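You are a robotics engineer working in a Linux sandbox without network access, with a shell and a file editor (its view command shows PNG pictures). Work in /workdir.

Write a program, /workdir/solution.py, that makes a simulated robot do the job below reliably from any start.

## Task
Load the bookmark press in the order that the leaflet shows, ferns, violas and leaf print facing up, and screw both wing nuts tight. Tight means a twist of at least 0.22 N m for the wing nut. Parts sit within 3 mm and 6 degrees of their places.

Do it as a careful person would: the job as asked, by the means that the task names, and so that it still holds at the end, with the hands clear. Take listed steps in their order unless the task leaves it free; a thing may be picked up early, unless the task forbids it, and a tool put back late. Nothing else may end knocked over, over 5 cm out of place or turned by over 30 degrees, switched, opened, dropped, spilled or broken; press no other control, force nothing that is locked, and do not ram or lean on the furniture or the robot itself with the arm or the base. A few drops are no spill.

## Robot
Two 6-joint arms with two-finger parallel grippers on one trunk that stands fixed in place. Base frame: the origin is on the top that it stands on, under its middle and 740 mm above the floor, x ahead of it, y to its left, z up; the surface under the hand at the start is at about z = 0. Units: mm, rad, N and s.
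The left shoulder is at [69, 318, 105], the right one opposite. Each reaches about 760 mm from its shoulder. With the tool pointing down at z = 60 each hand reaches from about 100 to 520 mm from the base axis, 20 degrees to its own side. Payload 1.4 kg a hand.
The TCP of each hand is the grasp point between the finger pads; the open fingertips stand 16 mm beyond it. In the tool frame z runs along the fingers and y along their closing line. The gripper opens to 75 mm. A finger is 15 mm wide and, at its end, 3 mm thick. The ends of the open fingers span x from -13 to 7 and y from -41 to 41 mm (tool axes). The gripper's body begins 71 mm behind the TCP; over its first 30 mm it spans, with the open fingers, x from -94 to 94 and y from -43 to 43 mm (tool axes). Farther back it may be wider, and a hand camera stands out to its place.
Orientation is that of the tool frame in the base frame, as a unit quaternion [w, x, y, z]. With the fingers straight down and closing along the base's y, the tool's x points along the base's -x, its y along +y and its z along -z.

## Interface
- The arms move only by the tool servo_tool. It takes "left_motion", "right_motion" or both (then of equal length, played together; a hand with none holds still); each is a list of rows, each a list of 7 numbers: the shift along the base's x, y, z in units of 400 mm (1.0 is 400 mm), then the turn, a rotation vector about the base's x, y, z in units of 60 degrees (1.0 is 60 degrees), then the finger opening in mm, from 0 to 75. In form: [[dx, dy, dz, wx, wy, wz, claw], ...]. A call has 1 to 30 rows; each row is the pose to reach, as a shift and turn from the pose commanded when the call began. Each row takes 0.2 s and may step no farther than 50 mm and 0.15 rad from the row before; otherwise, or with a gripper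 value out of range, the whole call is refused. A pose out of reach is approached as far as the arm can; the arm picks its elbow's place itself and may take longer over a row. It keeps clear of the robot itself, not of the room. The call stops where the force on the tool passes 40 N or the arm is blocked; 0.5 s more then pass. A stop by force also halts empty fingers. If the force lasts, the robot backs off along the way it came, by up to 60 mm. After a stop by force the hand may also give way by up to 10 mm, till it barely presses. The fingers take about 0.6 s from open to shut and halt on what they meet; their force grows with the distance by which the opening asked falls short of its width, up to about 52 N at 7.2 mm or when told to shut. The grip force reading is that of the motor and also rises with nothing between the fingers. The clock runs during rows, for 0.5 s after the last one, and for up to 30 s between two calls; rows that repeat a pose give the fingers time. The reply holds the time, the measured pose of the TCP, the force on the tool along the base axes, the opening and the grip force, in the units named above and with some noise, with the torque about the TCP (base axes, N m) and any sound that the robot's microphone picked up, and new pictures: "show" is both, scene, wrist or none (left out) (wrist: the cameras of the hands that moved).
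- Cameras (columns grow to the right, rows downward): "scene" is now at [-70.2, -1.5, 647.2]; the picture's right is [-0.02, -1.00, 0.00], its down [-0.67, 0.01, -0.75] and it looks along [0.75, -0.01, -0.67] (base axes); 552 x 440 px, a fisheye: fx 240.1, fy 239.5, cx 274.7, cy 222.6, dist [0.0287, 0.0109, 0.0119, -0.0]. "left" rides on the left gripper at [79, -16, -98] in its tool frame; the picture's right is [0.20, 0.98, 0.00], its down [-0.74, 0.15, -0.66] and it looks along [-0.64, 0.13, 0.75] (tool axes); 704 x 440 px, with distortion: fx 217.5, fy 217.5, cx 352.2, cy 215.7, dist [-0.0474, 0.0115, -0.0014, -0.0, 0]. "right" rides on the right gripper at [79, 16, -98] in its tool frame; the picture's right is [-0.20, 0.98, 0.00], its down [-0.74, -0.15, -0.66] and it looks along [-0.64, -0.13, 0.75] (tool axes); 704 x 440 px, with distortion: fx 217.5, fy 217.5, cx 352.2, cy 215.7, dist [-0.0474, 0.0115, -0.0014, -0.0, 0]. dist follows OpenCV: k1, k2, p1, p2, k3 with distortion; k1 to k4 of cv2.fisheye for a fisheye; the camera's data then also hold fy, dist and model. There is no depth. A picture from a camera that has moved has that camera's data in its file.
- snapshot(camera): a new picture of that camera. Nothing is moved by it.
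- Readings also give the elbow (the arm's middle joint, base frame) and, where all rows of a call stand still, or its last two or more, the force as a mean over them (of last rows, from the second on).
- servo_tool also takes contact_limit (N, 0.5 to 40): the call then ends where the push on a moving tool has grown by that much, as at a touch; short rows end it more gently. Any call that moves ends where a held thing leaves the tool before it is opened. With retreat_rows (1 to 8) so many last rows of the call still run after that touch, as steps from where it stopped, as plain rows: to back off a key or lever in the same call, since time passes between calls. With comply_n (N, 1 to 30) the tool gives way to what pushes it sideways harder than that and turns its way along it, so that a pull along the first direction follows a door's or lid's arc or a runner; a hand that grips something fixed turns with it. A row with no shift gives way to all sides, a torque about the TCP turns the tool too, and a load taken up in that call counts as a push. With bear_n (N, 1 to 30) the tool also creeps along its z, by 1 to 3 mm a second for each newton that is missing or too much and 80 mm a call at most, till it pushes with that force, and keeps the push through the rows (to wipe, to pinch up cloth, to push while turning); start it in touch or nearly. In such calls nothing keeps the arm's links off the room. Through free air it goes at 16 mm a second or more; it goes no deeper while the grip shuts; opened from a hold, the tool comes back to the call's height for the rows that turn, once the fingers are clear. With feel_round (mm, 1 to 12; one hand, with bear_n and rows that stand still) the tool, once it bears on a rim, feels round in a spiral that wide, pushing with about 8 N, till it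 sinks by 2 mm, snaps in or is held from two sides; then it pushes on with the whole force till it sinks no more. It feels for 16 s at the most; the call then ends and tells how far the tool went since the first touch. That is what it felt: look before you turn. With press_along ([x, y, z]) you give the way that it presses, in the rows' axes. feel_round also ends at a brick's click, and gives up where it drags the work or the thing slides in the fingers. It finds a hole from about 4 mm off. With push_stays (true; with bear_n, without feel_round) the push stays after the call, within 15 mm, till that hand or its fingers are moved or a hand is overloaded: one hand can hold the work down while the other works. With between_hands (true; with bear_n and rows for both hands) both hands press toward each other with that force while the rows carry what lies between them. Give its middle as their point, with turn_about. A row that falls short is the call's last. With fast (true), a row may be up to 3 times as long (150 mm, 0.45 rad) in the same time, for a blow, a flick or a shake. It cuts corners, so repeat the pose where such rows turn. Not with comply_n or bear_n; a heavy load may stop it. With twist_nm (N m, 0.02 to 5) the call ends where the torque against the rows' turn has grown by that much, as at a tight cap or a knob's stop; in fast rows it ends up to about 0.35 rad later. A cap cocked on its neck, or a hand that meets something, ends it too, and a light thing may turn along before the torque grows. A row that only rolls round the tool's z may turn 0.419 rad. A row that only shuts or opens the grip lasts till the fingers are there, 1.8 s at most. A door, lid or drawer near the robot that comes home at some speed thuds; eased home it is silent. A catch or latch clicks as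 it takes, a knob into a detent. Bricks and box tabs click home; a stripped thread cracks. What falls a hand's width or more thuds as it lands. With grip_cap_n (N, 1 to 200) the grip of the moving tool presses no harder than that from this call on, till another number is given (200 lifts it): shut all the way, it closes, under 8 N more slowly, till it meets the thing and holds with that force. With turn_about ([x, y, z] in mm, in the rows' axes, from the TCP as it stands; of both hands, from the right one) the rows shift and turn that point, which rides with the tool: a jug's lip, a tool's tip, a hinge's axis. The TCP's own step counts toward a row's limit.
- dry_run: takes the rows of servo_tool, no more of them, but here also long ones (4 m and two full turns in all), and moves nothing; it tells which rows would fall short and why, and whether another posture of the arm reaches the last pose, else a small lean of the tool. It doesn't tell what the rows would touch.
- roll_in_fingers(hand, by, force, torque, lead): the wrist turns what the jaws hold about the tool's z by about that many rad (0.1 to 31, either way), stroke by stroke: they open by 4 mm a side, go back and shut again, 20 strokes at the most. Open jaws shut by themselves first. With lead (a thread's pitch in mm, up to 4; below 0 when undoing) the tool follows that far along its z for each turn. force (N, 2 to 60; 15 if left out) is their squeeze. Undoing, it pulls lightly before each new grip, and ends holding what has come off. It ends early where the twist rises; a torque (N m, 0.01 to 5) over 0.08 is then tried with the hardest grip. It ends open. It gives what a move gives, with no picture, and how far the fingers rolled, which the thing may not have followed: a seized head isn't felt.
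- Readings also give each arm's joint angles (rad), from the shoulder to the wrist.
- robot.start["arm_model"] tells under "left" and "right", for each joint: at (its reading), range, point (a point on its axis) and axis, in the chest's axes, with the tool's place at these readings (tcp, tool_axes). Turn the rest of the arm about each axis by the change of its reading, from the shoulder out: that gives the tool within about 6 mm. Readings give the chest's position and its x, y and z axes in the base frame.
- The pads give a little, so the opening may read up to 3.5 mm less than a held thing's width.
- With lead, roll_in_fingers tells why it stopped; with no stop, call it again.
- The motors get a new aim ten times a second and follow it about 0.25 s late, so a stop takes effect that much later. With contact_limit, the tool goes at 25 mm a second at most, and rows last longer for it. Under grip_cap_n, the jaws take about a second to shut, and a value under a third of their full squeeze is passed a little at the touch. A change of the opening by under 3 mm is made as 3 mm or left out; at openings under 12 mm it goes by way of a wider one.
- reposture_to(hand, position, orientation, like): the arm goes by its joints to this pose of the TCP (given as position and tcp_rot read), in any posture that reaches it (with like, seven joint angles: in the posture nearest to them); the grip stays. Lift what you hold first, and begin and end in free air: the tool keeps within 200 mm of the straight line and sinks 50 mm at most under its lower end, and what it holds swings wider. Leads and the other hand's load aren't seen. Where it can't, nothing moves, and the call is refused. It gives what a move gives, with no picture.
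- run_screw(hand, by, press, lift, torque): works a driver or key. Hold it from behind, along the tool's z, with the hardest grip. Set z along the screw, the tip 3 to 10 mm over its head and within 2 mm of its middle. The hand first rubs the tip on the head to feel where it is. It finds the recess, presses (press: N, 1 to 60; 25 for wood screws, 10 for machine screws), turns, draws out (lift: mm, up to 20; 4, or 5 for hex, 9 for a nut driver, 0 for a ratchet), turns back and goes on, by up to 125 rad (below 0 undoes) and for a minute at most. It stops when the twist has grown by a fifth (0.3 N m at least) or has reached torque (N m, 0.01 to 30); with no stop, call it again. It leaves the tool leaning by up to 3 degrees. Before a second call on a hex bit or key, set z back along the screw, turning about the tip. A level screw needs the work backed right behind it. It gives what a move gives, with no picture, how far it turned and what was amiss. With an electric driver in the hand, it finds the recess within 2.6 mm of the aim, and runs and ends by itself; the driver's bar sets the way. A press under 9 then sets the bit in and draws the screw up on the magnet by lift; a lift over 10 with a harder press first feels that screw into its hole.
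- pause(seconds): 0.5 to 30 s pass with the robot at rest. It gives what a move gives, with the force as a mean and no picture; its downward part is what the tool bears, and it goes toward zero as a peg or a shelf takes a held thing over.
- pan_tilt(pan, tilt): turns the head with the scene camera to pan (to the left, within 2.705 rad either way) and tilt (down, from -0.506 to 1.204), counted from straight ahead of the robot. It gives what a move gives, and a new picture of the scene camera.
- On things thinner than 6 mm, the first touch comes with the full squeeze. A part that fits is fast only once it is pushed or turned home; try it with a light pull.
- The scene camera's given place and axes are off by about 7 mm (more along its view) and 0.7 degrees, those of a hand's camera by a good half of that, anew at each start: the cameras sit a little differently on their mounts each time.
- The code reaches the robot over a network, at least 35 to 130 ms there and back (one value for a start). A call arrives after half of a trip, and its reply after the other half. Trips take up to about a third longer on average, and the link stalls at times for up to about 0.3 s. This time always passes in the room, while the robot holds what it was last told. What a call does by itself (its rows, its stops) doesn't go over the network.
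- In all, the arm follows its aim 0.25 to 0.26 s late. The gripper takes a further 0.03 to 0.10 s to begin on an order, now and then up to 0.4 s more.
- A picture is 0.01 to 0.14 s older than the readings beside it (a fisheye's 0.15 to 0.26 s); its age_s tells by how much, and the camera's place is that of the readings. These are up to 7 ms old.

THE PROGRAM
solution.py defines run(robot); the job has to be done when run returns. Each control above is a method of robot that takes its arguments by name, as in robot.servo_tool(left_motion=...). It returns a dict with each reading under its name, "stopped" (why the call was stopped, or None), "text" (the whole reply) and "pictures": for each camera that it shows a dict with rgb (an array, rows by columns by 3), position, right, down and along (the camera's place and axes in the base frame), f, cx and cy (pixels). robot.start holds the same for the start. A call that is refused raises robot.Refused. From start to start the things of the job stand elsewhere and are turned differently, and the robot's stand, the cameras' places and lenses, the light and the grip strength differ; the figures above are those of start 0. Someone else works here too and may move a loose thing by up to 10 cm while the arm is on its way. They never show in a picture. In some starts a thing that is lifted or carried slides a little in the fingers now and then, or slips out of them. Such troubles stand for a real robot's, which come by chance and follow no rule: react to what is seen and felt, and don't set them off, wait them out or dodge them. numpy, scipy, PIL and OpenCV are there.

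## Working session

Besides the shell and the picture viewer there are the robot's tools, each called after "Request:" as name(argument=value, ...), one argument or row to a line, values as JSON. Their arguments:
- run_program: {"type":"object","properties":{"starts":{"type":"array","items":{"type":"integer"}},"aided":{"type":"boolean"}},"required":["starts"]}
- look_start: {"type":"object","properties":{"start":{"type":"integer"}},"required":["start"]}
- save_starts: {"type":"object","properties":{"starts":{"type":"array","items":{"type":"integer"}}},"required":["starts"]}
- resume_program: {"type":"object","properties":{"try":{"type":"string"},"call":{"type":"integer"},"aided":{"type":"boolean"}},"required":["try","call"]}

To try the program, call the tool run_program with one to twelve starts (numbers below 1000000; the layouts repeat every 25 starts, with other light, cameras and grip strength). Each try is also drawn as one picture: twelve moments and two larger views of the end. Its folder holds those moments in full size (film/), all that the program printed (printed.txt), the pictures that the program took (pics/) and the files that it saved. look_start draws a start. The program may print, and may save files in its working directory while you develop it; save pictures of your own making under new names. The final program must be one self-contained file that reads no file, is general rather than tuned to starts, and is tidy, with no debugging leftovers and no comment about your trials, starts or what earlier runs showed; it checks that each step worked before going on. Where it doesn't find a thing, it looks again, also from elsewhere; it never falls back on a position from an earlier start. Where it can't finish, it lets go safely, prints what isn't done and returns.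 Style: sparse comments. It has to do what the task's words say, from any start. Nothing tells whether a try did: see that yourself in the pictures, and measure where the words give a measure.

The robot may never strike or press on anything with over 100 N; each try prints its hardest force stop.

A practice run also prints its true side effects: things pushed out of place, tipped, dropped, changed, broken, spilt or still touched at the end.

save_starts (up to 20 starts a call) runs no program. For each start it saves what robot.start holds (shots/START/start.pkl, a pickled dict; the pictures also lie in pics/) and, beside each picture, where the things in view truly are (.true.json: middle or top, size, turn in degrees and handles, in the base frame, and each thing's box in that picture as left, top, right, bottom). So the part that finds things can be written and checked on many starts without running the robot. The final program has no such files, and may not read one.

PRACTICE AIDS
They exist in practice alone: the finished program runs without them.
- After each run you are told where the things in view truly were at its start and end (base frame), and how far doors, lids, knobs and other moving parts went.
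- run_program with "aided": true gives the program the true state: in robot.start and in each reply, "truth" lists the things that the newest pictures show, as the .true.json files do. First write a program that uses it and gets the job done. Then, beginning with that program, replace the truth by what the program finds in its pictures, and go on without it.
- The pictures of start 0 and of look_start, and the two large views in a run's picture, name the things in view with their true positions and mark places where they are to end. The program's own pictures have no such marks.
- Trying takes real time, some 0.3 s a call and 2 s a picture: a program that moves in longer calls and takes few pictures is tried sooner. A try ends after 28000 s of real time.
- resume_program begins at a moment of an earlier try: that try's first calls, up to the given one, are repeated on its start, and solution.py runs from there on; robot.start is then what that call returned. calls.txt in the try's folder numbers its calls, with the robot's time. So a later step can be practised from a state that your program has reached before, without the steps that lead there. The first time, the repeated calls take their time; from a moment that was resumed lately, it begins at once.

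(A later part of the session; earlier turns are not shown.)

```bash
cd /workdir; cat src/k_press.py
```

```text
# ---------------------------------------------------------------- loading the press

LAYERS = ('fern', 'spacer', 'viola', 'spacer', 'top')
APPROACH = (7, 5.3, 3.8, 2.7, 2, 1.6, 1.3, 1, .8, .6)
SWEEP = 200 * DEG
STRADDLE = 58.
IDLE, BEARING, TIGHT = .06, .07, .28


def holes_of(kind):
    """The middles of a thing's holes on its underside."""
    if kind in THICKNESS:
        return np.array([(-STUD_X, 0, -THICKNESS[kind]), (STUD_X, 0, -THICKNESS[kind])])
    return np.array([(0, 0, -WASHER_THICK if kind == 'washer' else 0.)])


def turned_beyond(wanted, limit, tools):
    return norm(log6(inv(wanted) @ tools)[..., 3:]) - limit * DEG


class Press(Carrier):
    def __init__(self, robot):
        super().__init__(robot)
        self.nuts, self.origin, self.idle_twists = {}, None, {hand: [IDLE] * 5 for hand in self.hands}

    @property
    def base(self):
        self.gather('base')
        return self.all('base')[0]

    def touched(self, layer=None):
        """Takes it that the press may have shifted a little, and adds a layer to its model."""
        base = self.renew(self.base, self.base.pose, standing(2, 1))
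        if layer:
            base.top, base.print = base.top + THICKNESS[layer], layer
        base.model, base.boxes = press_edges(base.top, tuple(self.nuts)), press_boxes(base.top, self.nuts)

    def stud(self, side):
        return self.base.pose @ shift(side * STUD_X)

    def workable(self, hand, tools, force, spare=0.):
        """At which of these poses over the press the hand can bear down with this force, with so much to spare."""
        good = np.isfinite(strain(hand, tools, (0, 20), .01 + spare / 300))
        good &= joint_room(hand.pressing(tools, force)) > spare / 300
        good[good] = self.clearance(hand, hand.joints(tools[good]), STRADDLE, self.all('base', *LAYERS)) > spare
        return good

    def sweep(self, hand, frame, side, spare=0.):
        """Length and clockwise end of the widest range through which the hand can turn a nut on this stud."""
        yaws = np.arange(72) * 5 * DEG
        good = self.workable(hand, frame @ level(side * STUD_X, 0, 47, yaws) @ wing_grip(), 25, spare)
        runs = [np.argmin(np.r_[np.roll(good, -k), False]) - 1 for k in range(len(yaws))]
        length = max(runs) * 5 * DEG
        return length, yaws[np.argmax(runs)] + max(length - SWEEP, 0) / 2

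    def turners(self, frame, side, spare=0.):
        return [hand for hand in self.hands if self.sweep(hand, frame, side, spare)[0] > SWEEP + (spare - 6) * DEG]

    def turner(self, side):
        """The hand that is to turn the nut on this stud, and the yaw at which its strokes end."""
        for spare in (25, 12, 5, 0):
            for hand in self.turners(self.base.pose, side, spare):
                return hand, self.sweep(hand, self.base.pose, side, spare)[1]
        raise Trouble('no hand can turn the nut')

    def move_press(self, poses, costs):
        goals = Goals(poses, costs, (0, 14), tilt_beyond(20), self.hands)
        hand = self.fetch('base', lambda: goals)
        self.set_down(hand, self.goal_for(hand, goals))

    def place_press(self, sides=(1, -1), spare=8.):
        """Moves the press a little if it stands where no hand can turn one of the nuts."""
        for _ in range(3):
            base = self.base
            if all(self.turners(base.pose, side, spare) for side in sides):
                return
            moves = self.random.normal(size=(3000, 3)) * self.random.uniform(.2, 1, (3000, 1)) * [80, 80, .7]
            poses = level(*(base.pose[:2, 3] + moves[:, :2]).T, .3, yaw_of(base.pose) + moves[:, 2])
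            room = self.elbow_room(base, poses)
            costs = norm(moves / [20, 20, .2]) + np.maximum(25 - room, 0) / 8
            good = (k for k in np.argsort(costs)[::2] if room[k] > 8
                    and all(self.turners(poses[k], side, 16) for side in sides))
            good = list(itertools.islice(good, 12))
            if good:
                self.origin = base.pose if self.origin is None else self.origin
                self.move_press(poses[good], costs[good])
        raise Trouble('the press cannot be brought within reach')

    def return_press(self):
        if self.origin is not None:
            moved = log6(inv(self.origin) @ self.base.pose)
            if norm(moved[:2]) > 42 or abs(wrap(moved[5], np.pi)) > 25 * DEG:
                flip = np.pi * (abs(moved[5]) > np.pi / 2)
                poses = self.origin @ level(*grid((0, -15, 15), (0, -15, 15), (.3,), (flip, flip - .15, flip + .15)))
                good = self.elbow_room(self.base, poses) > 3
                if good.any():
                    self.move_press(poses[good], norm(poses[good, :2, 3] - self.origin[:2, 3]) / 10)

    def over_studs(self, kind, side=0):
        """The poses in which a thing's holes meet the tops of the studs."""
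        base, hands, unfit = self.base, self.hands, tilt_beyond(28)
        if kind == 'nut':
            hand, last = self.turner(side)
            hands, yaws = [hand], last + np.array([np.pi, 0])
            unfit = partial(turned_beyond, self.nut_tool(side, 0, yaws[0]), 3)
        else:
            yaws = np.arange(0, 2 * np.pi, np.pi if kind in LAYERS else 15 * DEG)
        poses = base.pose @ level(side * STUD_X, 0, STUD_TOP - holes_of(kind)[0, 2], yaws)
        return Goals(poses, 0 * yaws, (base.top + 4 - STUD_TOP if kind in LAYERS else -6, 14), unfit, hands)

    def view_press(self, hand, over):
        """Looks at the studs past the held thing, from close to where it is to go."""
        base = self.base
        moves = shift(*grid((-30, 0, 30), (-70, -50, -35, 35, 50, 70), (15, 28)))
        tools = base.pose @ moves @ inv(base.pose) @ over
        q = hand.joints(tools)
        marks = apply(base.pose, [(x, 0, z) for x in (-STUD_X, STUD_X) for z in (base.top + 3, STUD_TOP)]
                      + [(x, y, base.top) for x in (-100, -40, 40, 100) for y in (-25, 25)])
        merit = self.in_sight(hand, tools, marks) @ np.r_[[2] * 4, [1] * 8] - norm(moves[:, :3, 3]) / 30
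        merit -= 99 * ((joint_room(q) < .02) | (self.clearance(hand, q, hand.gap, loaded=True) < 8))
        self.travel(hand, tools[np.argmax(merit)], [over])
        view = self.inspect(hand)
        self.confirm(view, base)
        return view is hand.last_view and norm(log6(inv(base.pose) @ self.base.pose) * [1, 1, 1, 80, 80, 80]) < 8

    def thread_on(self, kind, side=0):
        """Fetches a thing and brings its holes a little way down over the studs."""
        goals, holes = partial(self.over_studs, kind, side), holes_of(kind)
        hand = self.fetch(kind, goals)
        for _ in range(5):
            goal = inv(self.base.pose) @ self.goal_for(hand, goals())
            if not self.view_press(hand, self.base.pose @ goal @ inv(hand.grasp)):
                continue
            over = self.base.pose @ goal @ inv(hand.grasp)
            hand.creep(over, APPROACH, apply(hand.grasp, holes), early=3)
            hand.nudge(((over - hand.tool())[2, 3] - (5 if kind == 'nut' else 6.5)) * Z, 2.)
            self.inspect(hand)
            sunk = STUD_TOP - apply(inv(self.base.pose) @ hand.tool() @ hand.grasp, holes)[:, 2].max()
            if sunk > (1.5 if kind == 'nut' else 3):
                return hand
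            hand.nudge(20 * Z)
            self.touched()
        raise Trouble(f'the {kind} does not go onto the studs')

    def drop_on(self, hand, height):
        """Lets the held thing slide down the studs and checks that it lies at this height."""
        held = inv(self.base.pose) @ hand.tool() @ hand.grasp
        turned = yaw_of(held) if hand.held.kind == 'washer' else np.pi * (held[0, 0] < 0)
        place = self.base.pose @ level(STUD_X * round(held[0, 3] / STUD_X), 0, height, turned)
        thing = self.add(hand.held.at(place, spread_of(1, 2, 1.5, .7, .7)))
        self.let_go(hand)
        self.touched()
        thing = self.confirm(self.look(hand), thing)
        off = apply(thing.pose, holes_of(thing.kind))[:, None] - apply(place, holes_of(thing.kind))
        if norm(off).min(1).max() > 3:
            raise Trouble(f'the {thing.kind} does not lie in its place')
        thing.present = False
        self.loose[thing.kind] -= 1

    def lay(self, kind):
        hand = self.thread_on(kind)
        low = np.vstack([grid((-6, 6), (-25, 25), (TIP,)).T, apply(hand.grasp, holes_of(kind))])
        hand.nudge((self.base.top + 2.5 - apply(inv(self.base.pose) @ hand.tool(), low)[:, 2].min()) * Z, 6.)
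        self.drop_on(hand, self.base.top + THICKNESS[kind])
        self.touched(kind)

    def add_washer(self, side):
        self.drop_on(self.thread_on('washer', side), self.base.top + WASHER_THICK)

    def nut_tool(self, side, height, yaw):
        return self.stud(side) @ level(0, 0, height, yaw) @ wing_grip()

    def start_nut(self, side):
        """Sets a nut on the stud and gives it its first half turn."""
        hand = self.thread_on('nut', side)
        nut = inv(self.base.pose) @ hand.tool() @ hand.grasp
        stud, shares = self.stud(side), np.linspace(0, 1, 30)
        turns = stud @ level(0, 0, -1.6 * shares, -np.pi * shares) @ inv(stud)
        hand.held, self.nuts[side] = None, (nut[2, 3] - PITCH / 2, yaw_of(nut))
        self.loose['nut'] -= 1
        hand.run(hand.paced(hand.joints(turns @ hand.aimed()), 20))
        hand.grip(58)

    def find_nut(self, view, side, turns=(0, -.5, .5)):
        """Measures the height and turn of the nut on this stud; tells whether it is there."""
        (height, yaw), stud = self.nuts[side], self.stud(side)
        spread = spread_of(1 if self.base in view.sightings else 3, 1.5, 1, 1, 12)
        fits = [locate(view, nut_edges, stud @ level(0, 0, height, yaw + turned), spread) for turned in turns]
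        merits = [fit.score + evidence([view], 'nut', fit.pose[None], NUT_BODY).mean() for fit in fits]
        nut = inv(stud) @ fits[np.argmax(merits)].pose
        if max(merits) < .8:
            return False
        self.nuts[side] = min(nut[2, 3], height + .2), yaw_of(nut)
        if self.base not in view.sightings:
            self.renew(self.base, self.base.pose @ shift(*nut[:2, 3]), standing(3, 3))
        return True

    def check_nut(self, side):
        """Finds the press anew, and forgets the nut on this stud if it is not there."""
        views = []
        for _ in range(3):
            views.append(self.view_of(apply(self.stud(side), STUD_TOP * Z), 50., unlike=views))
            self.confirm(views[-1], self.base)
            if self.find_nut(views[-1], side, np.arange(6) * 30 * DEG):
                return
        del self.nuts[side]
        self.loose['nut'] += 1
        self.touched()

    def straddle(self, hand, side, target):
        """Brings the open fingers to this pose about the nut."""
        stud, hand.opening = self.stud(side), STRADDLE
        begin, end = inv(stud) @ hand.aimed(), inv(stud) @ target
        if norm((end - begin)[:3, 3]) > 30:
            self.travel(hand, hand.raised(target, 30), [target])
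            hand.glide(shift(z=22) @ target, target, step=10.)
        else:
            rolled = hand.aim[5] - hand.joints(target)[5]
            angle = rolled + wrap(yaw_of(end) - yaw_of(begin) - rolled)
            shares = np.linspace(0, 1, int(abs(angle) / .13) + 3)[1:]
            hand.run(hand.joints(stud @ turn(Z, shares * angle) @ between(begin, turn(Z, -angle) @ end, shares)))

    def twist(self, hand, side):
        """The twist about the stud, beyond what the joints' friction shows while the nut runs freely."""
        readings = self.idle_twists[hand]
        readings.append((hand.torque + np.cross((hand.tool() - self.stud(side))[:3, 3] / 1000, hand.force))[2])
        return readings[-1] - np.median(readings)

    def stroke(self, hand, side, tools, width, force, limit=None):
        """Grips the nut and turns it along these tool poses, bearing down so that the press stays put.

        With a limit it goes step by step and stops at that twist. Tells whether the nut has resisted.
        """
        begin = hand.tool()
        hand.grip(0, grip_cap_n=200)
        if abs(hand.gap - width) > 4:
            raise Trouble('the fingers missed the wings')
        path, twists = hand.pressing(tools, force), [0.] * 8
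        hand.run(np.linspace(hand.aim, path[0], 4)[1:], rest=0)
        if limit:
            for q in path[1:]:
                hand.run([q], rest=0)
                twists.append(self.twist(hand, side))
                resists = max(twists[-1] - .07, min(twists[-2:]), 1.15 * np.mean(twists[-8:])) > limit
                if resists:
                    break
        else:
            resists = not hand.run(path[1:], may_stop=True, twist_nm=.15)
        turned, stud = wrap(yaw_of(inv(begin) @ hand.tool()) - 1) + 1, self.stud(side)
        self.nuts[side] = np.subtract(self.nuts[side], (turned * PITCH / (2 * np.pi), turned))
        eased = stud @ turn(Z, 2 * DEG * resists - turned) @ inv(stud) @ tools[0]
        hand.run([hand.pressing(eased, share * force) for share in (1, .6, .3, 0)], rest=0)
        hand.grip(STRADDLE)
        return resists

    def run_down(self, hand, side, last):
        """Turns the nut by the tips of its wings till it begins to bear."""
        for _ in range(24):
            for looked in (False, True):
                height, yaw = self.nuts[side]
                yaw = last + .2 + (yaw - last - .2) % np.pi
                self.straddle(hand, side, self.nut_tool(side, height, yaw))
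                if not looked:
                    self.watch_nut(hand, side)
            near = height < self.base.top + WASHER_THICK + 2.5
            yaws = np.linspace(yaw, last, int((yaw - last) / .12) + 2)
            tools = self.nut_tool(side, height - (yaw - yaws) * PITCH / (2 * np.pi), yaws)
            if self.stroke(hand, side, tools, WING_SPAN, 15, BEARING if near else None):
                return
        raise Trouble('the nut does not run down')

    def watch_nut(self, hand, side):
        self.touched()
        view = self.look(hand)
        self.recognise(view, self.base)
        if not self.find_nut(view, side):
            raise Trouble('the nut is not on its stud')

    def tighten(self, hand, side):
        """Twists the nut by the faces of one wing, which cannot slip; the inner wing steadies the press best."""
        self.watch_nut(hand, side)
        height, yaw = self.nuts[side]
        if height > self.base.top + WASHER_THICK + 2.5:
            return False
        wing, end = grid((0, np.pi), (0, np.pi))[..., None]
        tools = (self.stud(side) @ level(0, 0, self.base.top + WASHER_THICK, yaw + wing - np.arange(18) * 2 * DEG)
                 @ level(11.3, 0, HUB_HEIGHT + 2, end) @ DOWN @ shift(z=-TIP))
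        steps = np.cumprod(self.workable(hand, tools, 34), 1).sum(1)
        best = np.argmax(np.minimum(steps, 14) - 3 * side * np.cos(yaw + wing[:, 0] - .3))
        if steps[best] < 4:
            raise Trouble('the wings are out of reach')
        self.straddle(hand, side, tools[best, 0])
        return self.stroke(hand, side, tools[best, :steps[best]], WING_THICK - 1, 34, TIGHT)

    def screw(self, side):
        if side in self.nuts:
            self.check_nut(side)
        self.place_press([side], 3.)
        if side not in self.nuts:
            self.start_nut(side)
        hand, last = self.turner(side)
        for _ in range(6):
            self.run_down(hand, side, last)
            if self.tighten(hand, side) or self.tighten(hand, side):
                hand.glide(shift(z=24) @ hand.aimed(), hand.raised(hand.aimed(), 45))
                return
        raise Trouble('the nut does not get tight')

    def recover(self):
        """Lifts the hands clear after trouble and sets down what they still hold."""
        for hand in self.hands:
            if hand.held:
                hand.grip(0, may_stop=True)
                if abs(hand.gap - hand.hold.width) > 4:
                    self.add(hand.held.at(hand.tool() @ hand.grasp, standing(10, 10))).present = False
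                    hand.held = None
            if self.free(hand, hand.aim) < 8:
                if not hand.held:
                    hand.grip(hand.gap + 16, may_stop=True)
                hand.glide(shift(z=14) @ hand.aimed(), hand.raised(hand.aimed(), 50), step=10., may_stop=True)
            if hand.held:
                self.lay_aside(hand)

    def attempt(self, step, tries=5):
        """Runs the step till it has worked; returns what went wrong if it never did."""
        for _ in range(tries):
            try:
                return step()
            except Trouble as trouble:
                last = trouble
            with suppress(Trouble):
                self.recover()
        return last

    def withdraw(self):
        for hand in self.hands:
            with suppress(Trouble):
                if hand.held:
                    lowest = apply(hand.tool() @ hand.grasp, hand.held.corners())[:, 2].min()
                    hand.nudge(-lowest * Z, contact_limit=6, may_stop=True)
                    self.let_go(hand)
            with suppress(Trouble):
                spots = self.parking(hand)
                if len(spots):
                    self.drive(hand, spots[np.argmin(norm(spots - hand.q))])


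def run(robot):
    press = Press(robot)
    steps = [('find the parts', press.take_stock), ('bring the press within reach', press.place_press)]
    steps += [(f'lay on the {kind}', partial(press.lay, kind)) for kind in LAYERS]
    steps += [('put on a washer', partial(press.add_washer, side)) for side in (1, -1)]
    steps += [('screw a wing nut tight', partial(press.screw, side)) for side in (1, -1)]
    steps += [('put the press back', press.return_press)]
    for done, (_, step) in enumerate(steps):
        trouble = press.attempt(step)
        if trouble:
            print(f"Stopped because {trouble}. Not done: {', '.join(name for name, _ in steps[done:])}.")
            break
    else:
        print('The press is loaded and both wing nuts are tight.')
    press.withdraw()
```

```bash
cd /workdir; cat src/h_watch.py src/i_find.py
```

```text
# ---------------------------------------------------------------- looking

def spread_of(aside, up, roll, pitch, yaw):
    return np.r_[aside, aside, up, np.array([roll, pitch, yaw]) * DEG]


def standing(aside, yaw):
    return spread_of(aside, .3, .2, .2, yaw)


def posture(q):
    return np.stack([q[..., 0], q[..., 1:4].sum(-1), q[..., 4], q[..., 5]], -1)


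class Watch(Room):
    def look(self, hand):
        view = hand.look()
        view.hide_balls(*self.shade(self.other(hand), self.other(hand).q))
        if hand.held:
            view.held = self.follow_grasp(hand, view)
            for box in hand.held.boxes:
                view.hide(view.tool @ hand.grasp, box_corners(*box))
        return self.take(view)

    @staticmethod
    def follow_grasp(hand, view):
        """Measures how the held thing lies in the fingers; it may have slid or pivoted. Narrow fingers hide too much."""
        carry = adjoint(inv(hand.grasp))
        fits = [locate(view, hand.held.model, view.tool @ hand.grasp, carry @ covariance(spread) @ carry.T)
                for spread in ([1.5, 1, 1.5, 3 * DEG, 3 * DEG, 2 * DEG], [6, 1, 5, 4 * DEG, 10 * DEG, 3 * DEG])]
        fit = fits[int(fits[1].score > fits[0].score + .06)]
        if fit.score > (.45 if hand.held.print else .36) and hand.gap > 15:
            hand.grasp = inv(view.tool) @ fit.pose
        return fit

    @staticmethod
    def shade(hand, q):
        """Balls that cover all that the arm may hide."""
        centres, radii = hand.balls(q, 75, True)
        return np.vstack([centres, hand.foot, hand.foot * [1, 1, .3]]), np.r_[radii + 8, 55, 65]

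    @staticmethod
    def in_sight(hand, tools, points, reach=330):
        """Which of the points the camera would see from each tool pose, with the fingers as in the last picture."""
        local = apply(inv(tools @ hand.mount), points)
        shown = hand.last_view.shows(hand.last_view.pixels(local))
        return shown & (local[..., 2] > 40) & (norm(local) < reach)

    def vantages(self, hand, centre, above=0., wide=1., count=500):
        """Random clear poses from which the camera looks toward the centre."""
        yaw, pitch, lean, ahead, aside, height = self.random.uniform(
            (-np.pi, -.4, -.4, -50 * wide, -70 * wide, 85), (np.pi, .4, .4, 50, 70 * wide, 135), (count, 6)).T
        tools = level(*centre[:2], above, yaw) @ shift(ahead, aside, height) @ downward(0, pitch, lean)
        q = hand.joints(tools)
        good = np.flatnonzero(joint_room(q) > .06)[:80]
        good = good[self.clearance(hand, q[good], 75, loaded=True) > (22 if hand.calibrated else 36)]
        return tools[good], q[good]

    def tour(self, hand, things, count):
        """Looks at the things from postures as different as can be, to learn the arm's errors."""
        hand.look()
        views, marks = [], np.concatenate([apply(t.pose, [(x, 0, 0) for x in (-90, 0, 90)]) for t in things])
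        tools, q = map(np.concatenate, zip(*[self.vantages(hand, t.middle(), 10.) for t in things]))
        shown, worth = self.in_sight(hand, tools, marks), np.ones(len(marks))
        novelty = np.full(len(q), 1.2)
        for _ in range(min(count, len(q))):
            k = np.argmax((shown @ worth) ** .5 * novelty - .1 * norm(q - hand.aim))
            novelty = np.minimum(novelty, norm((posture(q) - posture(q[k])) * [1.5, 2, 2, .6]))
            with suppress(Trouble):
                self.travel(hand, tools[k])
                worth[shown[k]] *= .6
                views.append(hand.look())
                views[-1].others = self.shade(self.other(hand), self.other(hand).q)
        if len(views) < 3:
            return
        hand.find_fingers(views)
        for view in views:
            view.hide_balls(*view.others)
            self.take(view)
        self.review(views)
        self.review(views)
        hand.calibrated = sum(bool(view.sightings) for view in views) > 2

    def calibrate(self, hand):
        things = sorted(self.all(*LOOKS), key=lambda thing: norm(thing.middle() - hand.foot))
        things = things[:1] + [thing for thing in things[1:] if norm(thing.middle() - hand.foot) < 560]
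        for _ in range(2):
            if not hand.calibrated:
                self.tour(hand, things, 8)
        if not hand.calibrated:
            raise Trouble(f'the {hand.name} camera does not find the parts')

    def view_of(self, place, above=0., hand=None, radius=25., unlike=()):
        """A close picture of the place, from another side than these views."""
        marks = place + radius * np.vstack([0 * Z, ring(0 * Z, 1, 8)[:, :3]])
        hands = [hand] if hand else sorted(self.hands, key=lambda h: norm(place - h.foot) + 200 * (not h.calibrated))
        for hand, wide in itertools.product(hands, (1, 3)):
            tools, q = self.vantages(hand, place, above, wide)
            if not len(q):
                continue
            self.calibrate(hand)
            rays = (tools @ hand.mount)[:, :3, 3] - place
            merit = self.in_sight(hand, tools, marks, 480).mean(1) * 4 - norm(rays) / 100 - .15 * norm(q - hand.aim)
            for view in unlike:
                merit += 2 * np.minimum(norm(unit(rays) - unit(view.camera[:3, 3] - place)), .7)
            for k in np.argsort(-merit)[:3]:
                with suppress(Trouble):
                    self.travel(hand, tools[k])
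                    return self.look(hand)
        raise Trouble('no arm can look there')

    def views_of(self, place, count, **options):
        views = []
        for _ in range(count):
            views.append(self.view_of(place, unlike=views, **options))
        return views


# ---------------------------------------------------------------- finding the things

LONG_THINGS = {'base': 1, 'board': 1, 'fern': 1, 'viola': 1, 'spacer': 2, 'top': 1}
NEIGHBOURS = {'base': ('board',), 'board': ('base',), 'fern': ('viola',), 'viola': ('fern',), 'spacer': ('fern', 'top'),
              'top': ('spacer',), 'washer': ('board',), 'nut': ('board', 'base')}
# Heading and lean of the left and the right upper arm, in degrees, for one overview after the other.
STANCES = (((0, 5), (0, 5)), ((-50, 45), (-25, -15)), ((25, -15), (50, 45)), ((-30, -15), (30, -15)),
           ((50, 20), (-50, 20)), ((-15, 40), (15, 40)))
PLACES = on_plane(grid(np.arange(40, 720, 20.), np.arange(-760, 761, 20.)).T, 8.)


def unplaced(kind):
    if kind not in THICKNESS:
        return Thing(kind, np.eye(4), standing(10, 4))
    if kind == 'top':
        return Thing(kind, shift(z=22.), spread_of(10, 6, 12, 4, 4))
    return Thing(kind, shift(z=REST_TOP + THICKNESS[kind]), spread_of(10, 1.5, 1, .5, 4))


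class Finder(Watch):
    def __init__(self, robot):
        super().__init__([Hand(robot, name) for name in ('left', 'right')])
        self.robot, self.overviews, self.loose = robot, [], dict(LONG_THINGS, washer=2, nut=2)

    def overview(self, pan=0.):
        self.robot.pan_tilt(pan=pan, tilt=1.)
        view = View(self.robot.snapshot(camera='scene')['pictures']['scene'])
        for hand in self.hands:
            view.hide_balls(*self.shade(hand, hand.q))
        view.hide_balls([(0, 0, 10), (-60, 0, 10)], [58, 58])
        self.overviews.append(view)
        return view

    def blank_out(self, view):
        for leaflet in self.all('leaflet'):
            view.hide(leaflet.pose, box_corners((-222, -152, 0), (222, 160, 0)))

    def uncover(self):
        """Swings and leans the arms so that they hide other parts of the table than in the last overview."""
        stances = np.array(STANCES[len(self.overviews) % len(STANCES)]) * DEG
        for k in np.argsort(stances[:, 1]):
            spots = self.parking(self.hands[k])
            for spot in spots[np.argsort(norm(spots[:, :2] - stances[k]))[:3]]:
                with suppress(Trouble):
                    self.drive(self.hands[k], spot)
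                    break

    def overlaps(self, thing, others):
        points = apply(thing.pose, thing.balls()[:, :3]) * [1, 1, 0]
        return any((other.distance(points + other.middle() * Z) < 1).mean() > .25 for other in others)

    def explore(self):
        """Finds the leaflet and the long things with the head camera, moving the arms out of its way."""
        sought, found, leaflets = [unplaced(kind) for kind in LONG_THINGS], [], []
        for attempt in range(6):
            view = self.overview((0, 0, .3, -.3, .15, -.15)[attempt])
            if not any(fit.score > .6 and fit.share > .8 for fit in leaflets):
                leaflets.append(find_leaflet(view))
            self.things = []
            self.add(Thing('leaflet', max(leaflets, key=lambda fit: fit.score * fit.share ** .3).pose,
                           [15, 5, 12, DEG, 2 * DEG, DEG]))
            self.blank_out(view)
            found += long_things(view, sought)
            merits = []
            for merit, thing, T in sorted(found, key=lambda item: -item[0]):
                thing = thing.at(T, thing.spread * [1.2, 1.2, 1, 1, 1, .8])
                if (merit > .2 and len(self.all(thing.kind)) < LONG_THINGS[thing.kind]
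                        and not self.overlaps(thing, self.all(*LONG_THINGS))):
                    merits.append(merit)
                    self.add(self.admit(thing) if merit > .45 else thing)
            self.solve()
            if attempt and len(merits) == sum(LONG_THINGS.values()) and min(merits) > .42 - .04 * attempt:
                break
            self.uncover()

    def add_rests(self):
        """The rests are mostly hidden; they lie under the raised plates and toward the darker side of a lone one."""
        plates = [plate for plate in self.all('fern', 'viola', 'spacer') if plate.pose[2, 3] > 14]
        for plate in plates:
            T, sides = level(*plate.pose[:2, 3], 0, yaw_of(plate.pose)), [0]
            if sum(norm(other.middle() - plate.middle()) < 100 for other in plates) == 1:
                strip = on_plane(grid(np.arange(-64, 65, 8), np.arange(32, 105, 6)).T, 3.)
                sides.append(min((-1, 1), key=lambda side: self.brightness(apply(T, strip * [1, side, 1]))))
            for side in sides:
                self.add(Thing('rest', T @ shift(y=side * 76.), standing(2, 1)))

    def brightness(self, points):
        points = points[np.min([thing.distance(points + 10 * Z) for thing in self.all(*LOOKS)], 0) > 12]
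        values = np.concatenate([patch(view, np.eye(4), points[view.covers(points)])[:, 0] - table_tone(view)[0]
                                 for view in self.overviews + self.views])
        return np.median(values) if len(values) else 0.

    def vacant(self, places, kind):
        """Which places are not taken by a known thing of this kind, by the press's studs or by the leaflet."""
        room = [thing.distance(places) - 8 for thing in self.all(kind, 'leaflet')]
        room += [norm(places - apply(base.pose, (x, 0, 52))) - 25 for base in self.all('base') for x in (-STUD_X, STUD_X)]
        room += [norm((places - hand.foot)[:, :2]) - 60 for hand in self.hands]
        return np.min(room, 0) > 0

    def spot_nut(self, views, near, radius):
        places = near * [1, 1, 0] + on_plane(grid(*[np.arange(-radius, radius + 1, 5.)] * 2).T, 9.)
        places = places[self.vacant(places, 'nut')]
        for _ in range(3):
            merits = brass_spots(views, places) if len(places) else np.zeros(1)
            if merits.max() < .25:
                return None
            place = places[np.argmax(merits)]
            close = self.views_of(place, 3)
            nearby = place + grid(*[np.arange(-18, 19, 3.)] * 2, (0, 6, 12, 20)).T
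            merit, T = nut_pose(close, nearby[np.argmax(brass_spots(close, nearby))], self.random)
            if merit > .55:
                nut = self.add(self.settled_nut(T))
                for view in close:
                    view.things.append(nut)
                self.review(close)
                if sum(nut in view.sightings for view in close) > 1:
                    return nut
                self.forget(nut)
            else:
                places = places[norm(places - place) > 30]

    @staticmethod
    def settled_nut(T):
        """The nut near this pose, taken to rest on the table where it nearly does."""
        hub, tilt = apply(T, HUB_HEIGHT / 2 * Z), np.arctan2(norm(T[:2, 2]), T[2, 2])
        way = np.argmin(abs(NUT_TILTS - tilt))
        across, astray = unit(np.cross(Z, T[:3, 2])), NUT_TILTS[way] - tilt
        if abs(astray) > .45 or hub[2] > HUB_LEVELS[way] + 2.6:
            return Thing('nut', T, spread_of(2, 2, 8, 8, 8))
        rested = pose(on_plane(hub[:2], HUB_LEVELS[way]), rot(astray * across) @ T[:3, :3])
        doubt = covariance(spread_of(2, .5, 8, 8, 8))
        doubt[3:, 3:] -= (np.outer(across, across) if way else np.diag([1, 1, 0])) * (7.7 * DEG) ** 2
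        carry = adjoint(shift(z=HUB_HEIGHT / 2) @ pose(axes=rested[:3, :3].T))
        return Thing('nut', rested @ shift(z=-HUB_HEIGHT / 2), carry @ doubt @ carry.T)

    def spot_washer(self, views, near, radius):
        steps = np.arange(-radius, radius + 1, 2.5)
        places = near * [1, 1, 0] + grid(steps, steps, (WASHER_THICK, 10, WASHER_TOP)).T
        places = places[self.vacant(places, 'washer')]
        for _ in range(3):
            merits = washer_merit(views, pose(places)) if len(places) else np.zeros(1)
            if merits.max() < .15:
                return None
            place = places[np.argmax(merits)]
            close = self.views_of(place, 2)
            nearby = place * [1, 1, 0] + grid(*[np.arange(-16, 17, 2.)] * 2, np.arange(2, 27, 2.)).T
            centre = nearby[np.argmax(washer_merit(close, pose(nearby)))]
            washer = self.add(Thing('washer', pose(centre), spread_of(2, 2, 2, 2, .1)))
            for view in close:
                view.things.append(washer)
            self.review(close)
            if all(washer in view.sightings for view in close) and washer_merit(close, washer.pose[None])[0] > .12:
                return washer
            self.forget(washer)
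            places = places[norm((places - place)[:, :2]) > 20]

    def spot_long(self, view, lost):
        self.blank_out(view)
        if lost.kind in THICKNESS:
            sought = [lost.at(shift(z=z), spread_of(8, 8, 10, 5, 4)) for z in (14., 40.)]
        else:
            sought = [lost.at(np.eye(4), standing(8, 4))]
        for merit, thing, T in sorted(sum((long_things(view, [one]) for one in sought), []), key=lambda item: -item[0]):
            thing = thing.at(T, thing.spread)
            twins = [other for other in self.all(*LOOKS) if other.print == thing.print]
            if merit > .25 and not self.overlaps(thing, twins):
                self.add(self.admit(thing) if merit > .45 else thing)
                with suppress(Trouble):
                    close = self.views_of(thing.middle(), 2, above=30., radius=70.)
                    self.review(close)
                    if (all(thing in one.sightings and one.astray[thing] < 8 for one in close)
                            and np.mean([one.fits[thing].score for one in close]) > .52
                            and apply(thing.pose, thing.corners())[:, 2].min() > -4):
                        return thing
                self.forget(thing)

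    def spot(self, lost, views, near, radius):
        if lost.print:
            return self.spot_long(views[-1], lost)
        return (self.spot_nut if lost.kind == 'nut' else self.spot_washer)(views, near, radius)

    def search(self, lost, anchors, views=()):
        """Finds a thing whose place is not known: in these views, then looking ever farther around the anchors."""
        lost.present, seen, middle = False, [], np.mean(anchors, 0)
        found = self.spot(lost, views, middle, 300 if len(views) > 2 else 130) if views else None
        for attempt in range(12):
            if found:
                break
            with suppress(Trouble):
                if attempt % 4 == 2 and lost.kind != 'washer':
                    self.uncover()
                    found = self.spot(lost, [self.overview()], middle, 400)
                    continue
                places = PLACES[self.inside(PLACES) > (-60 if lost.print else BORDER - 50)]
                fresh = np.min([norm(places - place) for place in seen] + [np.full(len(places), 150)], 0)
                if lost not in self.things:
                    fresh -= 50 * np.any([view.covers(places, .55) for view in self.views], 0)
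                seen.append(places[np.argmax(3 * fresh - cdist(places, anchors).min(1))])
                found = self.spot(lost, [self.view_of(seen[-1], 50., radius=90.)], seen[-1], 160)
        if not found:
            raise Trouble(f'a {lost.kind} cannot be found')
        return self.admit(found)

    def recognise(self, view, thing):
        """The thing as this close view shows it, or None if it is not there."""
        if thing.kind == 'nut':
            brass = evidence([view], 'nut', thing.pose[None], NUT_BODY).mean()
            return thing if thing in view.sightings and brass + view.fits[thing].score > .9 else None
        if thing.kind == 'washer':
            return thing if thing in view.sightings and washer_merit([view], thing.pose[None])[0] > .05 else None
        near = view.fits.get(thing)
        spread = np.maximum(np.sqrt(np.diag(covariance(thing.spread))), spread_of(8, 0, 0, 0, 4))
        wide = locate(view, thing.model, thing.pose, spread)
        if (wide.score > max(.5, near.score + .07 if near else 0) and wide.share > .3
                and resembles(view, wide.pose @ shift(z=thing.top), thing.print)):
            view.sightings.pop(thing, None)
            thing = self.renew(thing, wide.pose, spread)
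            view.things.append(thing)
            view.fits[thing] = self.sight(view, thing)
            self.solve()
        return thing if thing in view.sightings and view.astray[thing] < 10 else None

    def confirm(self, view, thing):
        """The thing as this view or one from another side shows it; it is searched for if it has gone."""
        views, place = [view], thing.middle()
        for second in (False, True):
            if second:
                views.append(self.view_of(place, place[2], radius=70. if thing.print else 25., unlike=views))
            found = self.recognise(views[-1], thing)
            if found:
                return self.admit(found)
            thing = self.latest(thing)
            views[-1].sightings.pop(thing, None)
        return self.search(thing, [place], views)

    def gather(self, kind, views=()):
        """Searches till as many loose things of this kind are known as there are."""
        while len(self.all(kind)) < self.loose[kind]:
            gone = [thing for thing in self.things if thing.kind == kind and not thing.present][-1:]
            anchors = gone + self.all(*NEIGHBOURS[kind]) or self.all()
            self.search(gone[0] if gone else unplaced(kind), [thing.middle() for thing in anchors], views)

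    def clearly_seen(self, thing):
        fits = [view.fits[thing] for view in self.views if thing in view.sightings]
        return any(fit.score > .56 and fit.share > .6 for fit in fits)

    def take_stock(self):
        if not self.views:
            self.explore()
        self.calibrate(min(self.hands, key=lambda hand: sum(norm(t.middle() - hand.foot) for t in self.all())))
        for thing in self.all(*LONG_THINGS):
            views = [view for view in self.views if thing in view.sightings]
            if len(views) > 1:
                self.recognise(max(views, key=lambda view: view.fits[thing].share), thing)
                thing = self.latest(thing)
            if len(views) < 2 or not self.clearly_seen(thing):
                self.recognise(self.view_of(thing.middle(), 15., radius=70.), thing)
                thing = self.latest(thing)
            (self.admit if self.clearly_seen(thing) else self.forget)(thing)
        for kind in LONG_THINGS:
            self.gather(kind)
        self.gather('nut', self.overviews + self.views)
        self.add_rests()
        for seat in self.all('board')[0].pose @ WASHER_SEATS:
            washer = self.add(Thing('washer', seat, standing(1.5, .1)))
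            for view in self.views:
                view.things.append(washer)
                self.sight(view, washer)
        self.solve()
```

```bash
cd /workdir; grep -n "out of reach" runs/039_start21/trace.txt 2>/dev/null | cut -c1-420 | head -5; ls runs | tr '\n' ' '; cat dev/x_say.py dev/x_score.py | head -120; sed -n 1,40p src/b_models.py
```

```text
211:#706 TROUBLE the left arm was stopped: out of reach run/_logged_run/stroke/_str/run_down
030_start0 030_start1 030_start10 030_start3 030_start4 030_start7 031_start0 032_start13 032_start7 033_start13 033_start7 034_start10 034_start17 034_start22 035_start10 035_start14 035_start15 036_start10 036_start14 036_start15 037_start10 037_start14 037_start15 038_start10 038_start3 038_start4 038_start7 039_start16 039_start18 039_start21 039_start22 039_start24 039_start6 040_start8 041_start24 042_start24 

D6 = np.array([1, 1, 1, 57.3, 57.3, 57.3]); NOTES = dict(moves=[])
def say(*a):
    f = lambda x: f'{x:.2f}' if isinstance(x, (float, np.floating)) else '[' + ' '.join(f'{v:.1f}' for v in x.ravel()) + ']' if isinstance(x, np.ndarray) else str(x)
    print(f'#{len(REC.log) - 1}', *map(f, a))
_hand_run = Hand.run
def _logged_run(s, path, *a, **k):
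    q0, a0 = s.q.copy(), s.aim.copy(); r = _hand_run(s, path, *a, **k); NOTES['moves'].append((s.name, q0, a0, np.array(path), s.q.copy(), r, bool(s.held))); return r
Hand.run = _logged_run


NAMES = {'bookmark press base': 'base', 'fern blotter': 'fern', 'viola blotter': 'viola', 'corrugated spacer': 'spacer', 'press top board': 'top', 'wing nut board': 'board', 'wide washer': 'washer', 'wing nut': 'nut', 'leaflet': 'leaflet'}
def true_things():
    out = []
    for n, a, r in REC.log:
        for t in r.get('truth') or []:
            if t['name'] in NAMES:
                out = [o for o in out if o['name'] != t['name'] or norm(np.subtract(o['centre'], t['centre'])) > 20] + [t]
    return out
def score(J):
    T = true_things(); s = ''
    for t in J.all(*set(NAMES.values()) - {'leaflet'}):
        m = t.middle(); d = [norm(m[:2] - o['centre'][:2]) for o in T if NAMES[o['name']] == t.kind] or [999]
        s += f' {t.kind[:2]}{min(d):.0f}'
    return s
# ---------------------------------------------------------------- shapes of the things

PLATE = np.array([100., 25.])
STUD_X, STUD_RADIUS, STUD_TOP, HOLE_RADIUS, BASE_TOP, REST_TOP = 82., 4., 58., 4.7, 18., 16.
WASHER_RADIUS, WASHER_HOLE, WASHER_THICK, WASHER_X, WASHER_TOP, BOARD_TOP = 12., 4.5, 2., 22., 20., 8.
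HUB_RADIUS, BORE_RADIUS, HUB_HEIGHT, WING_THICK, WING_WIDEST, NUT_HEIGHT = 8.3, 4.2, 10., 3., 13.5, 21.
WING_SPAN, PITCH = 38.6, 1.25
NUT_TILTS, HUB_LEVELS = np.array([0, 90, 123]) * DEG, (5., 8.4, 9.7)  # standing, lying, tipped onto its wings
WING = np.array([(8.3, 2.7), (12.3, 3.5), (18.8, 9.8), (19.9, 13.5), (18.7, 19), (16.8, 20.8), (11.6, 20.3),
                 (7.4, 10.3)])
THICKNESS = {'fern': 4., 'viola': 4., 'spacer': 4., 'top': 12.}
WASHER_SEATS = shift((-WASHER_X, WASHER_X), 0, WASHER_TOP)
LEAFLET = np.array([210., 148.5])
LEAFLET_LEAN = turn(X, 63 * DEG) @ shift(y=LEAFLET[1])
TIP = 15.7
FINGER_OUTLINE = np.array([(-35.8, 0, -25), (-6.4, 0, 14.5), (4.7, 0, 15), (6.7, 2.1, TIP), (6.75, 7.3, -12.8),
                           (6.6, 23, -50)])


def edge_rows(points, along, outward, darker=0., weight=1.):
    """Edge samples: point, direction, the way out of the face, whether the face is the darker side, weight."""
    rows = np.zeros((len(points), 11))
    rows[:, :3], rows[:, 3:6], rows[:, 6:9], rows[:, 9], rows[:, 10] = points, along, outward, darker, weight
    return rows


def segment(a, b, outward, count, **kind):
    a, b = np.asarray(a, float), np.asarray(b, float)
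    return edge_rows(a + np.outer((np.arange(count) + .5) / count, b - a), unit(b - a), outward, **kind)


def ring(centre, radius, count, **kind):
    angles = np.arange(count) * 2 * np.pi / count
    out = np.c_[np.cos(angles), np.sin(angles), 0 * angles]
    return edge_rows(centre + radius * out, np.cross(Z, out), out, **kind)


def slab_edges(half, top, bottom, eye, step=5., **kind):
    rows = []
    for (normal, along, reach, length), side in itertools.product(((X, Y, *half), (Y, X, *half[::-1])), (1, -1)):
```

```bash
cd /workdir; cat dev/lib.py | head -70; cat dev/x_trace.py dev/tail_log.py; cat dev/p1.py | head -60
```

```text
import glob,pickle,sys,time,json
exec(compile(''.join(open(f).read() for f in sorted(glob.glob('/workdir/src/*.py'))),'/workdir/dev/all.py','exec'))
open('/workdir/dev/all.py','w').write(''.join(open(f).read() for f in sorted(glob.glob('/workdir/src/*.py'))))
np.set_printoptions(precision=2,suppress=True,linewidth=170)
D6=np.array([1,1,1,57.3,57.3,57.3])
def load(run):
    fs=sorted(glob.glob(f'/workdir/runs/{run}/log*.part')) or [f'/workdir/runs/{run}/log.pkl']
    return pickle.loads(b''.join(open(f,'rb').read() for f in fs))
def picture(log,i,c=None):
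    p=log[i][2]['pictures'];p=p[c] if c else list(p.values())[0];return dict(p,rgb=cv2.imdecode(p['rgb'],1))
def wrist(log,notes,i):
    _,camera,tool,gap,name=[v for v in notes['views'] if v[0]==i][0]
    v=View(picture(log,i),camera);v.tool=tool;v.truth=log[i][2].get('truth');v.call=i;v.name=name
    for hull in gripper_hulls(gap): v.hide(tool,hull)
    return v
class Fake:
    def __init__(s,log): s.start=log[0][2]
def cal(n):
    d=pickle.load(open(f'/workdir/dev/cal{n}.pkl','rb'));vs=[]
    for x in d['views']:
        v=View(x['lens'],x['camera']);v.tool=x['tool'];v.open=(x['open']>.5).astype(np.uint8);vs.append(v)
    return d['truth'],d['things'],vs
def zoom(v,T,size,px=300,lines=(),gain=None):
    "virtual pinhole camera aimed at T's origin, covering size mm"
    c=v.camera[:3,3];z=unit(T[:3,3]-c);d=norm(T[:3,3]-c);x=unit(np.cross(z,Z)) if abs(z[2])<.99 else X;y=np.cross(z,x)
    g=(np.arange(px)-px/2+.5)*size/px;P=T[:3,3]+g[None,:,None]*x+g[:,None,None]*y
    w=v.project(np.eye(4),P.reshape(-1,3)).reshape(px,px,2).astype(np.float32)
    im=cv2.remap(v.rgb(0),w,None,cv2.INTER_CUBIC);im=(im*(gain or 235/np.percentile(im,99.5))).clip(0,255).astype(np.uint8)[...,::-1].copy()
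    for L in lines:
        p=apply(T,L)-c;uv=np.c_[p@x,p@y]/(p@z)[:,None]*d*px/size+px/2-.5
        if len(L)>30:
            for q in uv: cv2.circle(im,tuple(q.round().astype(int)),1,(0,255,0),-1)
        else: cv2.polylines(im,[(uv*16).astype(np.int32)],False,(0,255,0),1,cv2.LINE_AA,4)
    return im
def sheet(ims,cols,out='/workdir/a.png'):
    ims=list(ims)
    while len(ims)%cols: ims.append(ims[0]*0)
    cv2.imwrite(out,np.vstack([np.hstack(ims[i:i+cols]) for i in range(0,len(ims),cols)]))
def seen(v,T): return sample(v.open,v.project(T,np.zeros((1,3))))[0]>.99 and (inv(v.camera)@T)[2,3]>20
def wire(lo,hi):
    c=box_corners(lo,hi);return [c[[0,1,3,2,0,4,5,7,6,4]],c[[1,5]],c[[3,7]],c[[2,6]]]
def rectify(v,T,half,px,gain=None):
    g=(np.arange(px)-px/2+.5)*2*half/px;P=np.stack([*np.meshgrid(g,-g),np.zeros((px,px))],-1)
    im=cv2.remap(v.rgb(0),v.project(T,P.reshape(-1,3)).reshape(px,px,2).astype(np.float32),None,cv2.INTER_CUBIC)
    return (im*(gain or 235/np.percentile(im,99.5))).clip(0,255).astype(np.uint8)[...,::-1].copy()
def revive(run):
    log,notes=load(run);r=Fake(log);r.start=dict(r.start,pictures={c:picture(log,0,c) for c in r.start['pictures']});J=Press(r)
    for h,(e,m) in zip(J.hands,notes['hands']):
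        h.errors,h.mount=e,m;h.calibrated=bool(abs(e).max()>1e-3);h.read([x[2] for x in log if 'left_position' in x[2]][-1]);h.aim=h.q.copy()
    for kind,T,present,top in notes['things']:
        t=Thing(kind,T,standing(1,1))
        if kind not in ('leaflet','rest'): J.admit(t)
        if present:
            t.top=top
            if kind=='base': t.boxes=press_boxes(top,{})
            J.add(t)
    return J,log,notes


VERBOSE = False
def hook(cls, name, after=None, before=None):
    f = getattr(cls, name)
    def g(s, *a, **k):
        if before: before(s, *a, **k)
        r = f(s, *a, **k)
        if after: after(s, r, *a, **k)
        return r
    setattr(cls, name, g)
def note(*a):
    import io, contextlib
    b = io.StringIO()
    with contextlib.redirect_stdout(b): say(*a)
    NOTES.setdefault('lines', []).append(b.getvalue().rstrip())
    with open('trace.txt', 'a') as f: f.write(b.getvalue())
    if VERBOSE: print(b.getvalue().rstrip())
def loud(*a):
    note(*a)
    if not VERBOSE: say(*a)
_tinit = Trouble.__init__
def _ti(s, *a):
    _tinit(s, *a); import sys
    f = sys._getframe(1); names = []
    while f and len(names) < 5:
        if f.f_code.co_name not in ('g', '<genexpr>', '<lambda>'): names.append(f.f_code.co_name)
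        f = f.f_back
    (note if 'view_of' in names or 'tour' in names or 'uncover' in names else loud)('TROUBLE', *a, '/'.join(names))
Trouble.__init__ = _ti
def _keep(s, *a, **k):
    global J
    J = s
def _fit(v, t):
    f = v.fits.get(t); return 'none' if f is None else f'{f.score:.2f}/{f.share:.2f}/{v.astray.get(t, -1) if v.sightings else -1:.1f}'
hook(Finder, 'explore', lambda s, r: note('explored', len(s.overviews), score(s)), _keep)
hook(Finder, 'search', lambda s, r, lost, *a: note('found', lost.kind, r.middle()), lambda s, lost, *a: (note if lost.kind == 'nut' and not s.all('rest') else loud)('search', lost.kind))
hook(Finder, 'take_stock', lambda s, r: (note('stock', len(s.views), score(s)), [note('nut', n.pose[2, :3] * 57.3, apply(n.pose, 5 * Z), sum(n in v.sightings for v in s.views)) for n in s.all('nut')], NOTES.update(stock=[(t.kind, t.pose, t.spread) for t in s.all()], errors=[h.errors for h in s.hands])))
hook(Watch, 'tour', lambda s, r, h, *a: note('tour', h.name, h.calibrated, h.errors[:6] / DEG, h.errors[6:9]))
hook(Finder, 'recognise', lambda s, r, v, t: note('  see', t.kind, bool(r), _fit(v, t), '' if r is None or r is t else 'renewed ' + _fit(v, r), '%.2f' % evidence([v], 'nut', t.pose[None], NUT_BODY).mean() if t.kind == 'nut' else '%.2f' % washer_merit([v], t.pose[None])[0] if t.kind == 'washer' else ''))
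hook(Carrier, 'pick_up', lambda s, r, p: note('picked', r, p.hand.gap), lambda s, p: note('pick', p.thing.kind, p.grip.width, p.hand.name, p.cost, p.thing.middle(), tilt_of(p.thing.pose @ p.tool) / DEG, '->', p.goal[:3, 3], tilt_of(p.goal @ p.tool) / DEG))
_inspect = Carrier.inspect
def _ins(s, h):
    g = h.grasp; v = _inspect(s, h); note('  held', v.held.score, log6(inv(g) @ h.grasp) * D6, h.gap, h.force); return v
Carrier.inspect = _ins
hook(Hand, 'creep', lambda s, r, T, *a, **k: note('  creep', r, (s.tool() - T)[2, 3]))
hook(Carrier, 'set_down', lambda s, r, h, g: note('set down', r.kind, r.pose[2, :3] * 57.3, (r.pose - g)[:3, 3]))
hook(Carrier, 'drag', lambda s, r, t: loud('drag', t.kind, r))
hook(Press, 'move_press', lambda s, r, *a: loud('moved press', log6(inv(s.origin) @ s.base.pose) * D6))
hook(Press, 'thread_on', lambda s, r, *a: note('threaded', log6(inv(s.base.pose) @ r.tool() @ r.grasp) * D6))
hook(Press, 'drop_on', lambda s, r, *a: note('dropped', log6(inv(s.base.pose) @ [t for t in s.things if t.kind != 'base'][-1].pose) * D6))
hook(Press, 'find_nut', lambda s, r, v, side, *a: note('  nut', r, s.nuts[side][0], wrap(s.nuts[side][1] - s._was[1]) / DEG, _fit(v, s.base), log6(inv([t for t in s.things if t.kind == 'base'][-2].pose) @ s.base.pose)[[0, 1, 5]] * D6[[0, 1, 5]], _nut_truth()), lambda s, v, side, *a: setattr(s, '_was', s.nuts[side]))
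def _nut_truth():
    return ' '.join(f"T{t['foot_top_z'][0]:.0f}/{t['tilt']}/{t['yaw']:.0f}" for t in (REC.truth or []) if t['name'] == 'wing nut' and t['centre'][2] > 40 or 'base' in t['name'])
def _st0(s, h, *a): s._n = len(s.idle_twists[h]); s._l = len(REC.log)
def _st1(s, r, h, side, tools, width, force, limit=None):
    F = max(x[2][h.name + '_ft_force'][2] for x in REC.log[s._l:])
    (loud if limit == TIGHT else note)('stroke', r, len(tools), 'gap', REC.log[s._l][2][h.name + '_finger_gap'], 'F', F, *[round(t * 100) for t in s.idle_twists[h][s._n:]])
hook(Press, 'stroke', _st1, _st0)
hook(Hand, 'look', lambda s, r: setattr(r, 'call', len(REC.log) - 1))


# ---- dev only
import pickle, time, traceback
np.set_printoptions(precision=2, suppress=True, linewidth=170)
class Recorder:
    def __init__(s, robot):
        s._r = robot; s.start = robot.start; s.Refused = robot.Refused; s.log = []; s.n = 0; s.truth = robot.start.get('truth'); s.keep('start', {}, robot.start)
    def keep(s, name, args, r):
        if r.get('truth'): s.truth = r['truth']
        r = dict(r); r['pictures'] = {c: dict(p, rgb=cv2.imencode('.png', p['rgb'])[1]) for c, p in r.get('pictures', {}).items()}
        s.log.append((name, args, r))
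    def __getattr__(s, name):
        def call(**args):
            try: r = getattr(s._r, name)(**args)
            except s.Refused as e: s.log.append((name, args, dict(refused=str(e), pictures={}))); raise
            s.keep(name, args, r); return r
        return call
_run = run
def run(robot):
    global REC
    rec = REC = Recorder(robot); t = time.process_time()
    try: _run(rec)
    finally:
        if 'J' in globals(): NOTES['views'] = [(v.call, v.camera, v.tool, v.gap, v.hand.name) for v in J.views]; NOTES['things'] = [(t.kind, t.pose, t.present, t.top) for t in J.things]; NOTES['hands'] = [(h.errors, h.mount) for h in J.hands]
        NOTES['source'] = open('solution.py').read(); data = pickle.dumps((rec.log, NOTES))
        for i in range(0, len(data), 20000000): open(f'log{i // 20000000}.part', 'wb').write(data[i:i + 20000000])
        print('cpu', round(time.process_time() - t), 'MB', __import__('resource').getrusage(0).ru_maxrss // 1024)
"offline planning over the layouts with the true places"
from lib import *
exec(open('x_truth.py').read())
class R: pass
def full_truth(n):
    import os
    out={(t['name'],tuple(t['centre'])):t for t in all_truth(n)}
    if os.path.exists(f'truth{n}.json'): return json.load(open(f'truth{n}.json'))
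    return list(out.values())
def job(n):
    r=R();r.start=pickle.load(open(f'../shots/{n}/start.pkl','rb'));J=Press(r);from_truth(J,full_truth(n),0)
    for t in J.all():
        if t.kind not in('leaflet','rest'): J.admit(t)
    for k in J.loose: J.loose[k]=len(J.all(k))
    for h in J.hands: h.calibrated=True
    return J
def describe(p):
    if p.thing.kind in THICKNESS:
        T=p.tool@shift(z=TIP);return f'{p.hand.name[0]}{p.cost:.0f}'+(f'(x{T[0,3]:.0f} z{T[2,3]:.0f} p{abs(T[0,2])*57:.0f} l{abs(T[1,2])*57:.0f})' if p.cost>7.5 else '')
    return f'{p.hand.name[0]}{p.cost:.0f}'+(('H' if p.grip.width<12 else 'W')+f'{tilt_of(p.thing.pose@p.tool)/DEG:.0f}/{tilt_of(p.goal@p.tool)/DEG:.0f}/{np.arccos(p.goal[2,2])/DEG:.0f}' if p.thing.kind=='nut' and p.goal[2,3]<40 else '')
def sim_fetch(J,kind,goals):
    s=''
    for _ in range(5):
        things=J.all(kind)
        d=sorted((p for t in things for p in J.plans(t,goals())),key=lambda p:p.cost)
        if d: d[0].thing.present=False;return s+describe(d[0]),d[0]
        d=sorted(filter(None,(J.detour(t,goals()) for t in things)),key=lambda p:p.cost)
        if d:
            d[0].thing.present=False;J.add(settled(d[0].thing,d[0].goal));s+=describe(d[0])+'>';continue
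        for t in things:
            g=J.drags(t)
            if g: _,h,tool,stroke,length=g[0];s+=f'drag{length:.0f}/{tilt_of(t.pose@tool)/DEG:.0f}>';J.renew(t,pose(length*unit(stroke))@t.pose,t.spread);break
        else: break
    if things: things[0].present=False
    return s+'FAIL',None
if __name__=='__main__':
  for n in map(int,sys.argv[1:]) if sys.argv[1:] else range(25):
    J=job(n);t0=time.time();out=[]
    def mp(poses,costs):
        b=J.base;s,p=sim_fetch(J,'base',lambda:Goals(poses,costs,(0,14),tilt_beyond(20),J.hands))
        if p: m=log6(inv(b.pose)@p.goal);out.append(f'base {s} {norm(m[:2]):.0f}mm {m[5]/DEG:.0f}deg');J.add(settled(b,p.goal))
        else: b.present=True;out.append('base FAIL')
    J.move_press=mp
    try: J.place_press()
    except Trouble as e: out.append(str(e))
    for k in LAYERS:
        if J.all(k): out.append(k[:2]+':'+sim_fetch(J,k,partial(J.over_studs,k))[0])
        J.touched(k)
    for k in('washer','nut'):
        for side in(1,-1):
            try:
                if J.all(k): out.append(k[:2]+':'+sim_fetch(J,k,partial(J.over_studs,k,side))[0])
            except Trouble as e: out.append(str(e))
    print(n,*out,f'{time.time()-t0:.0f}s',flush=True)
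```

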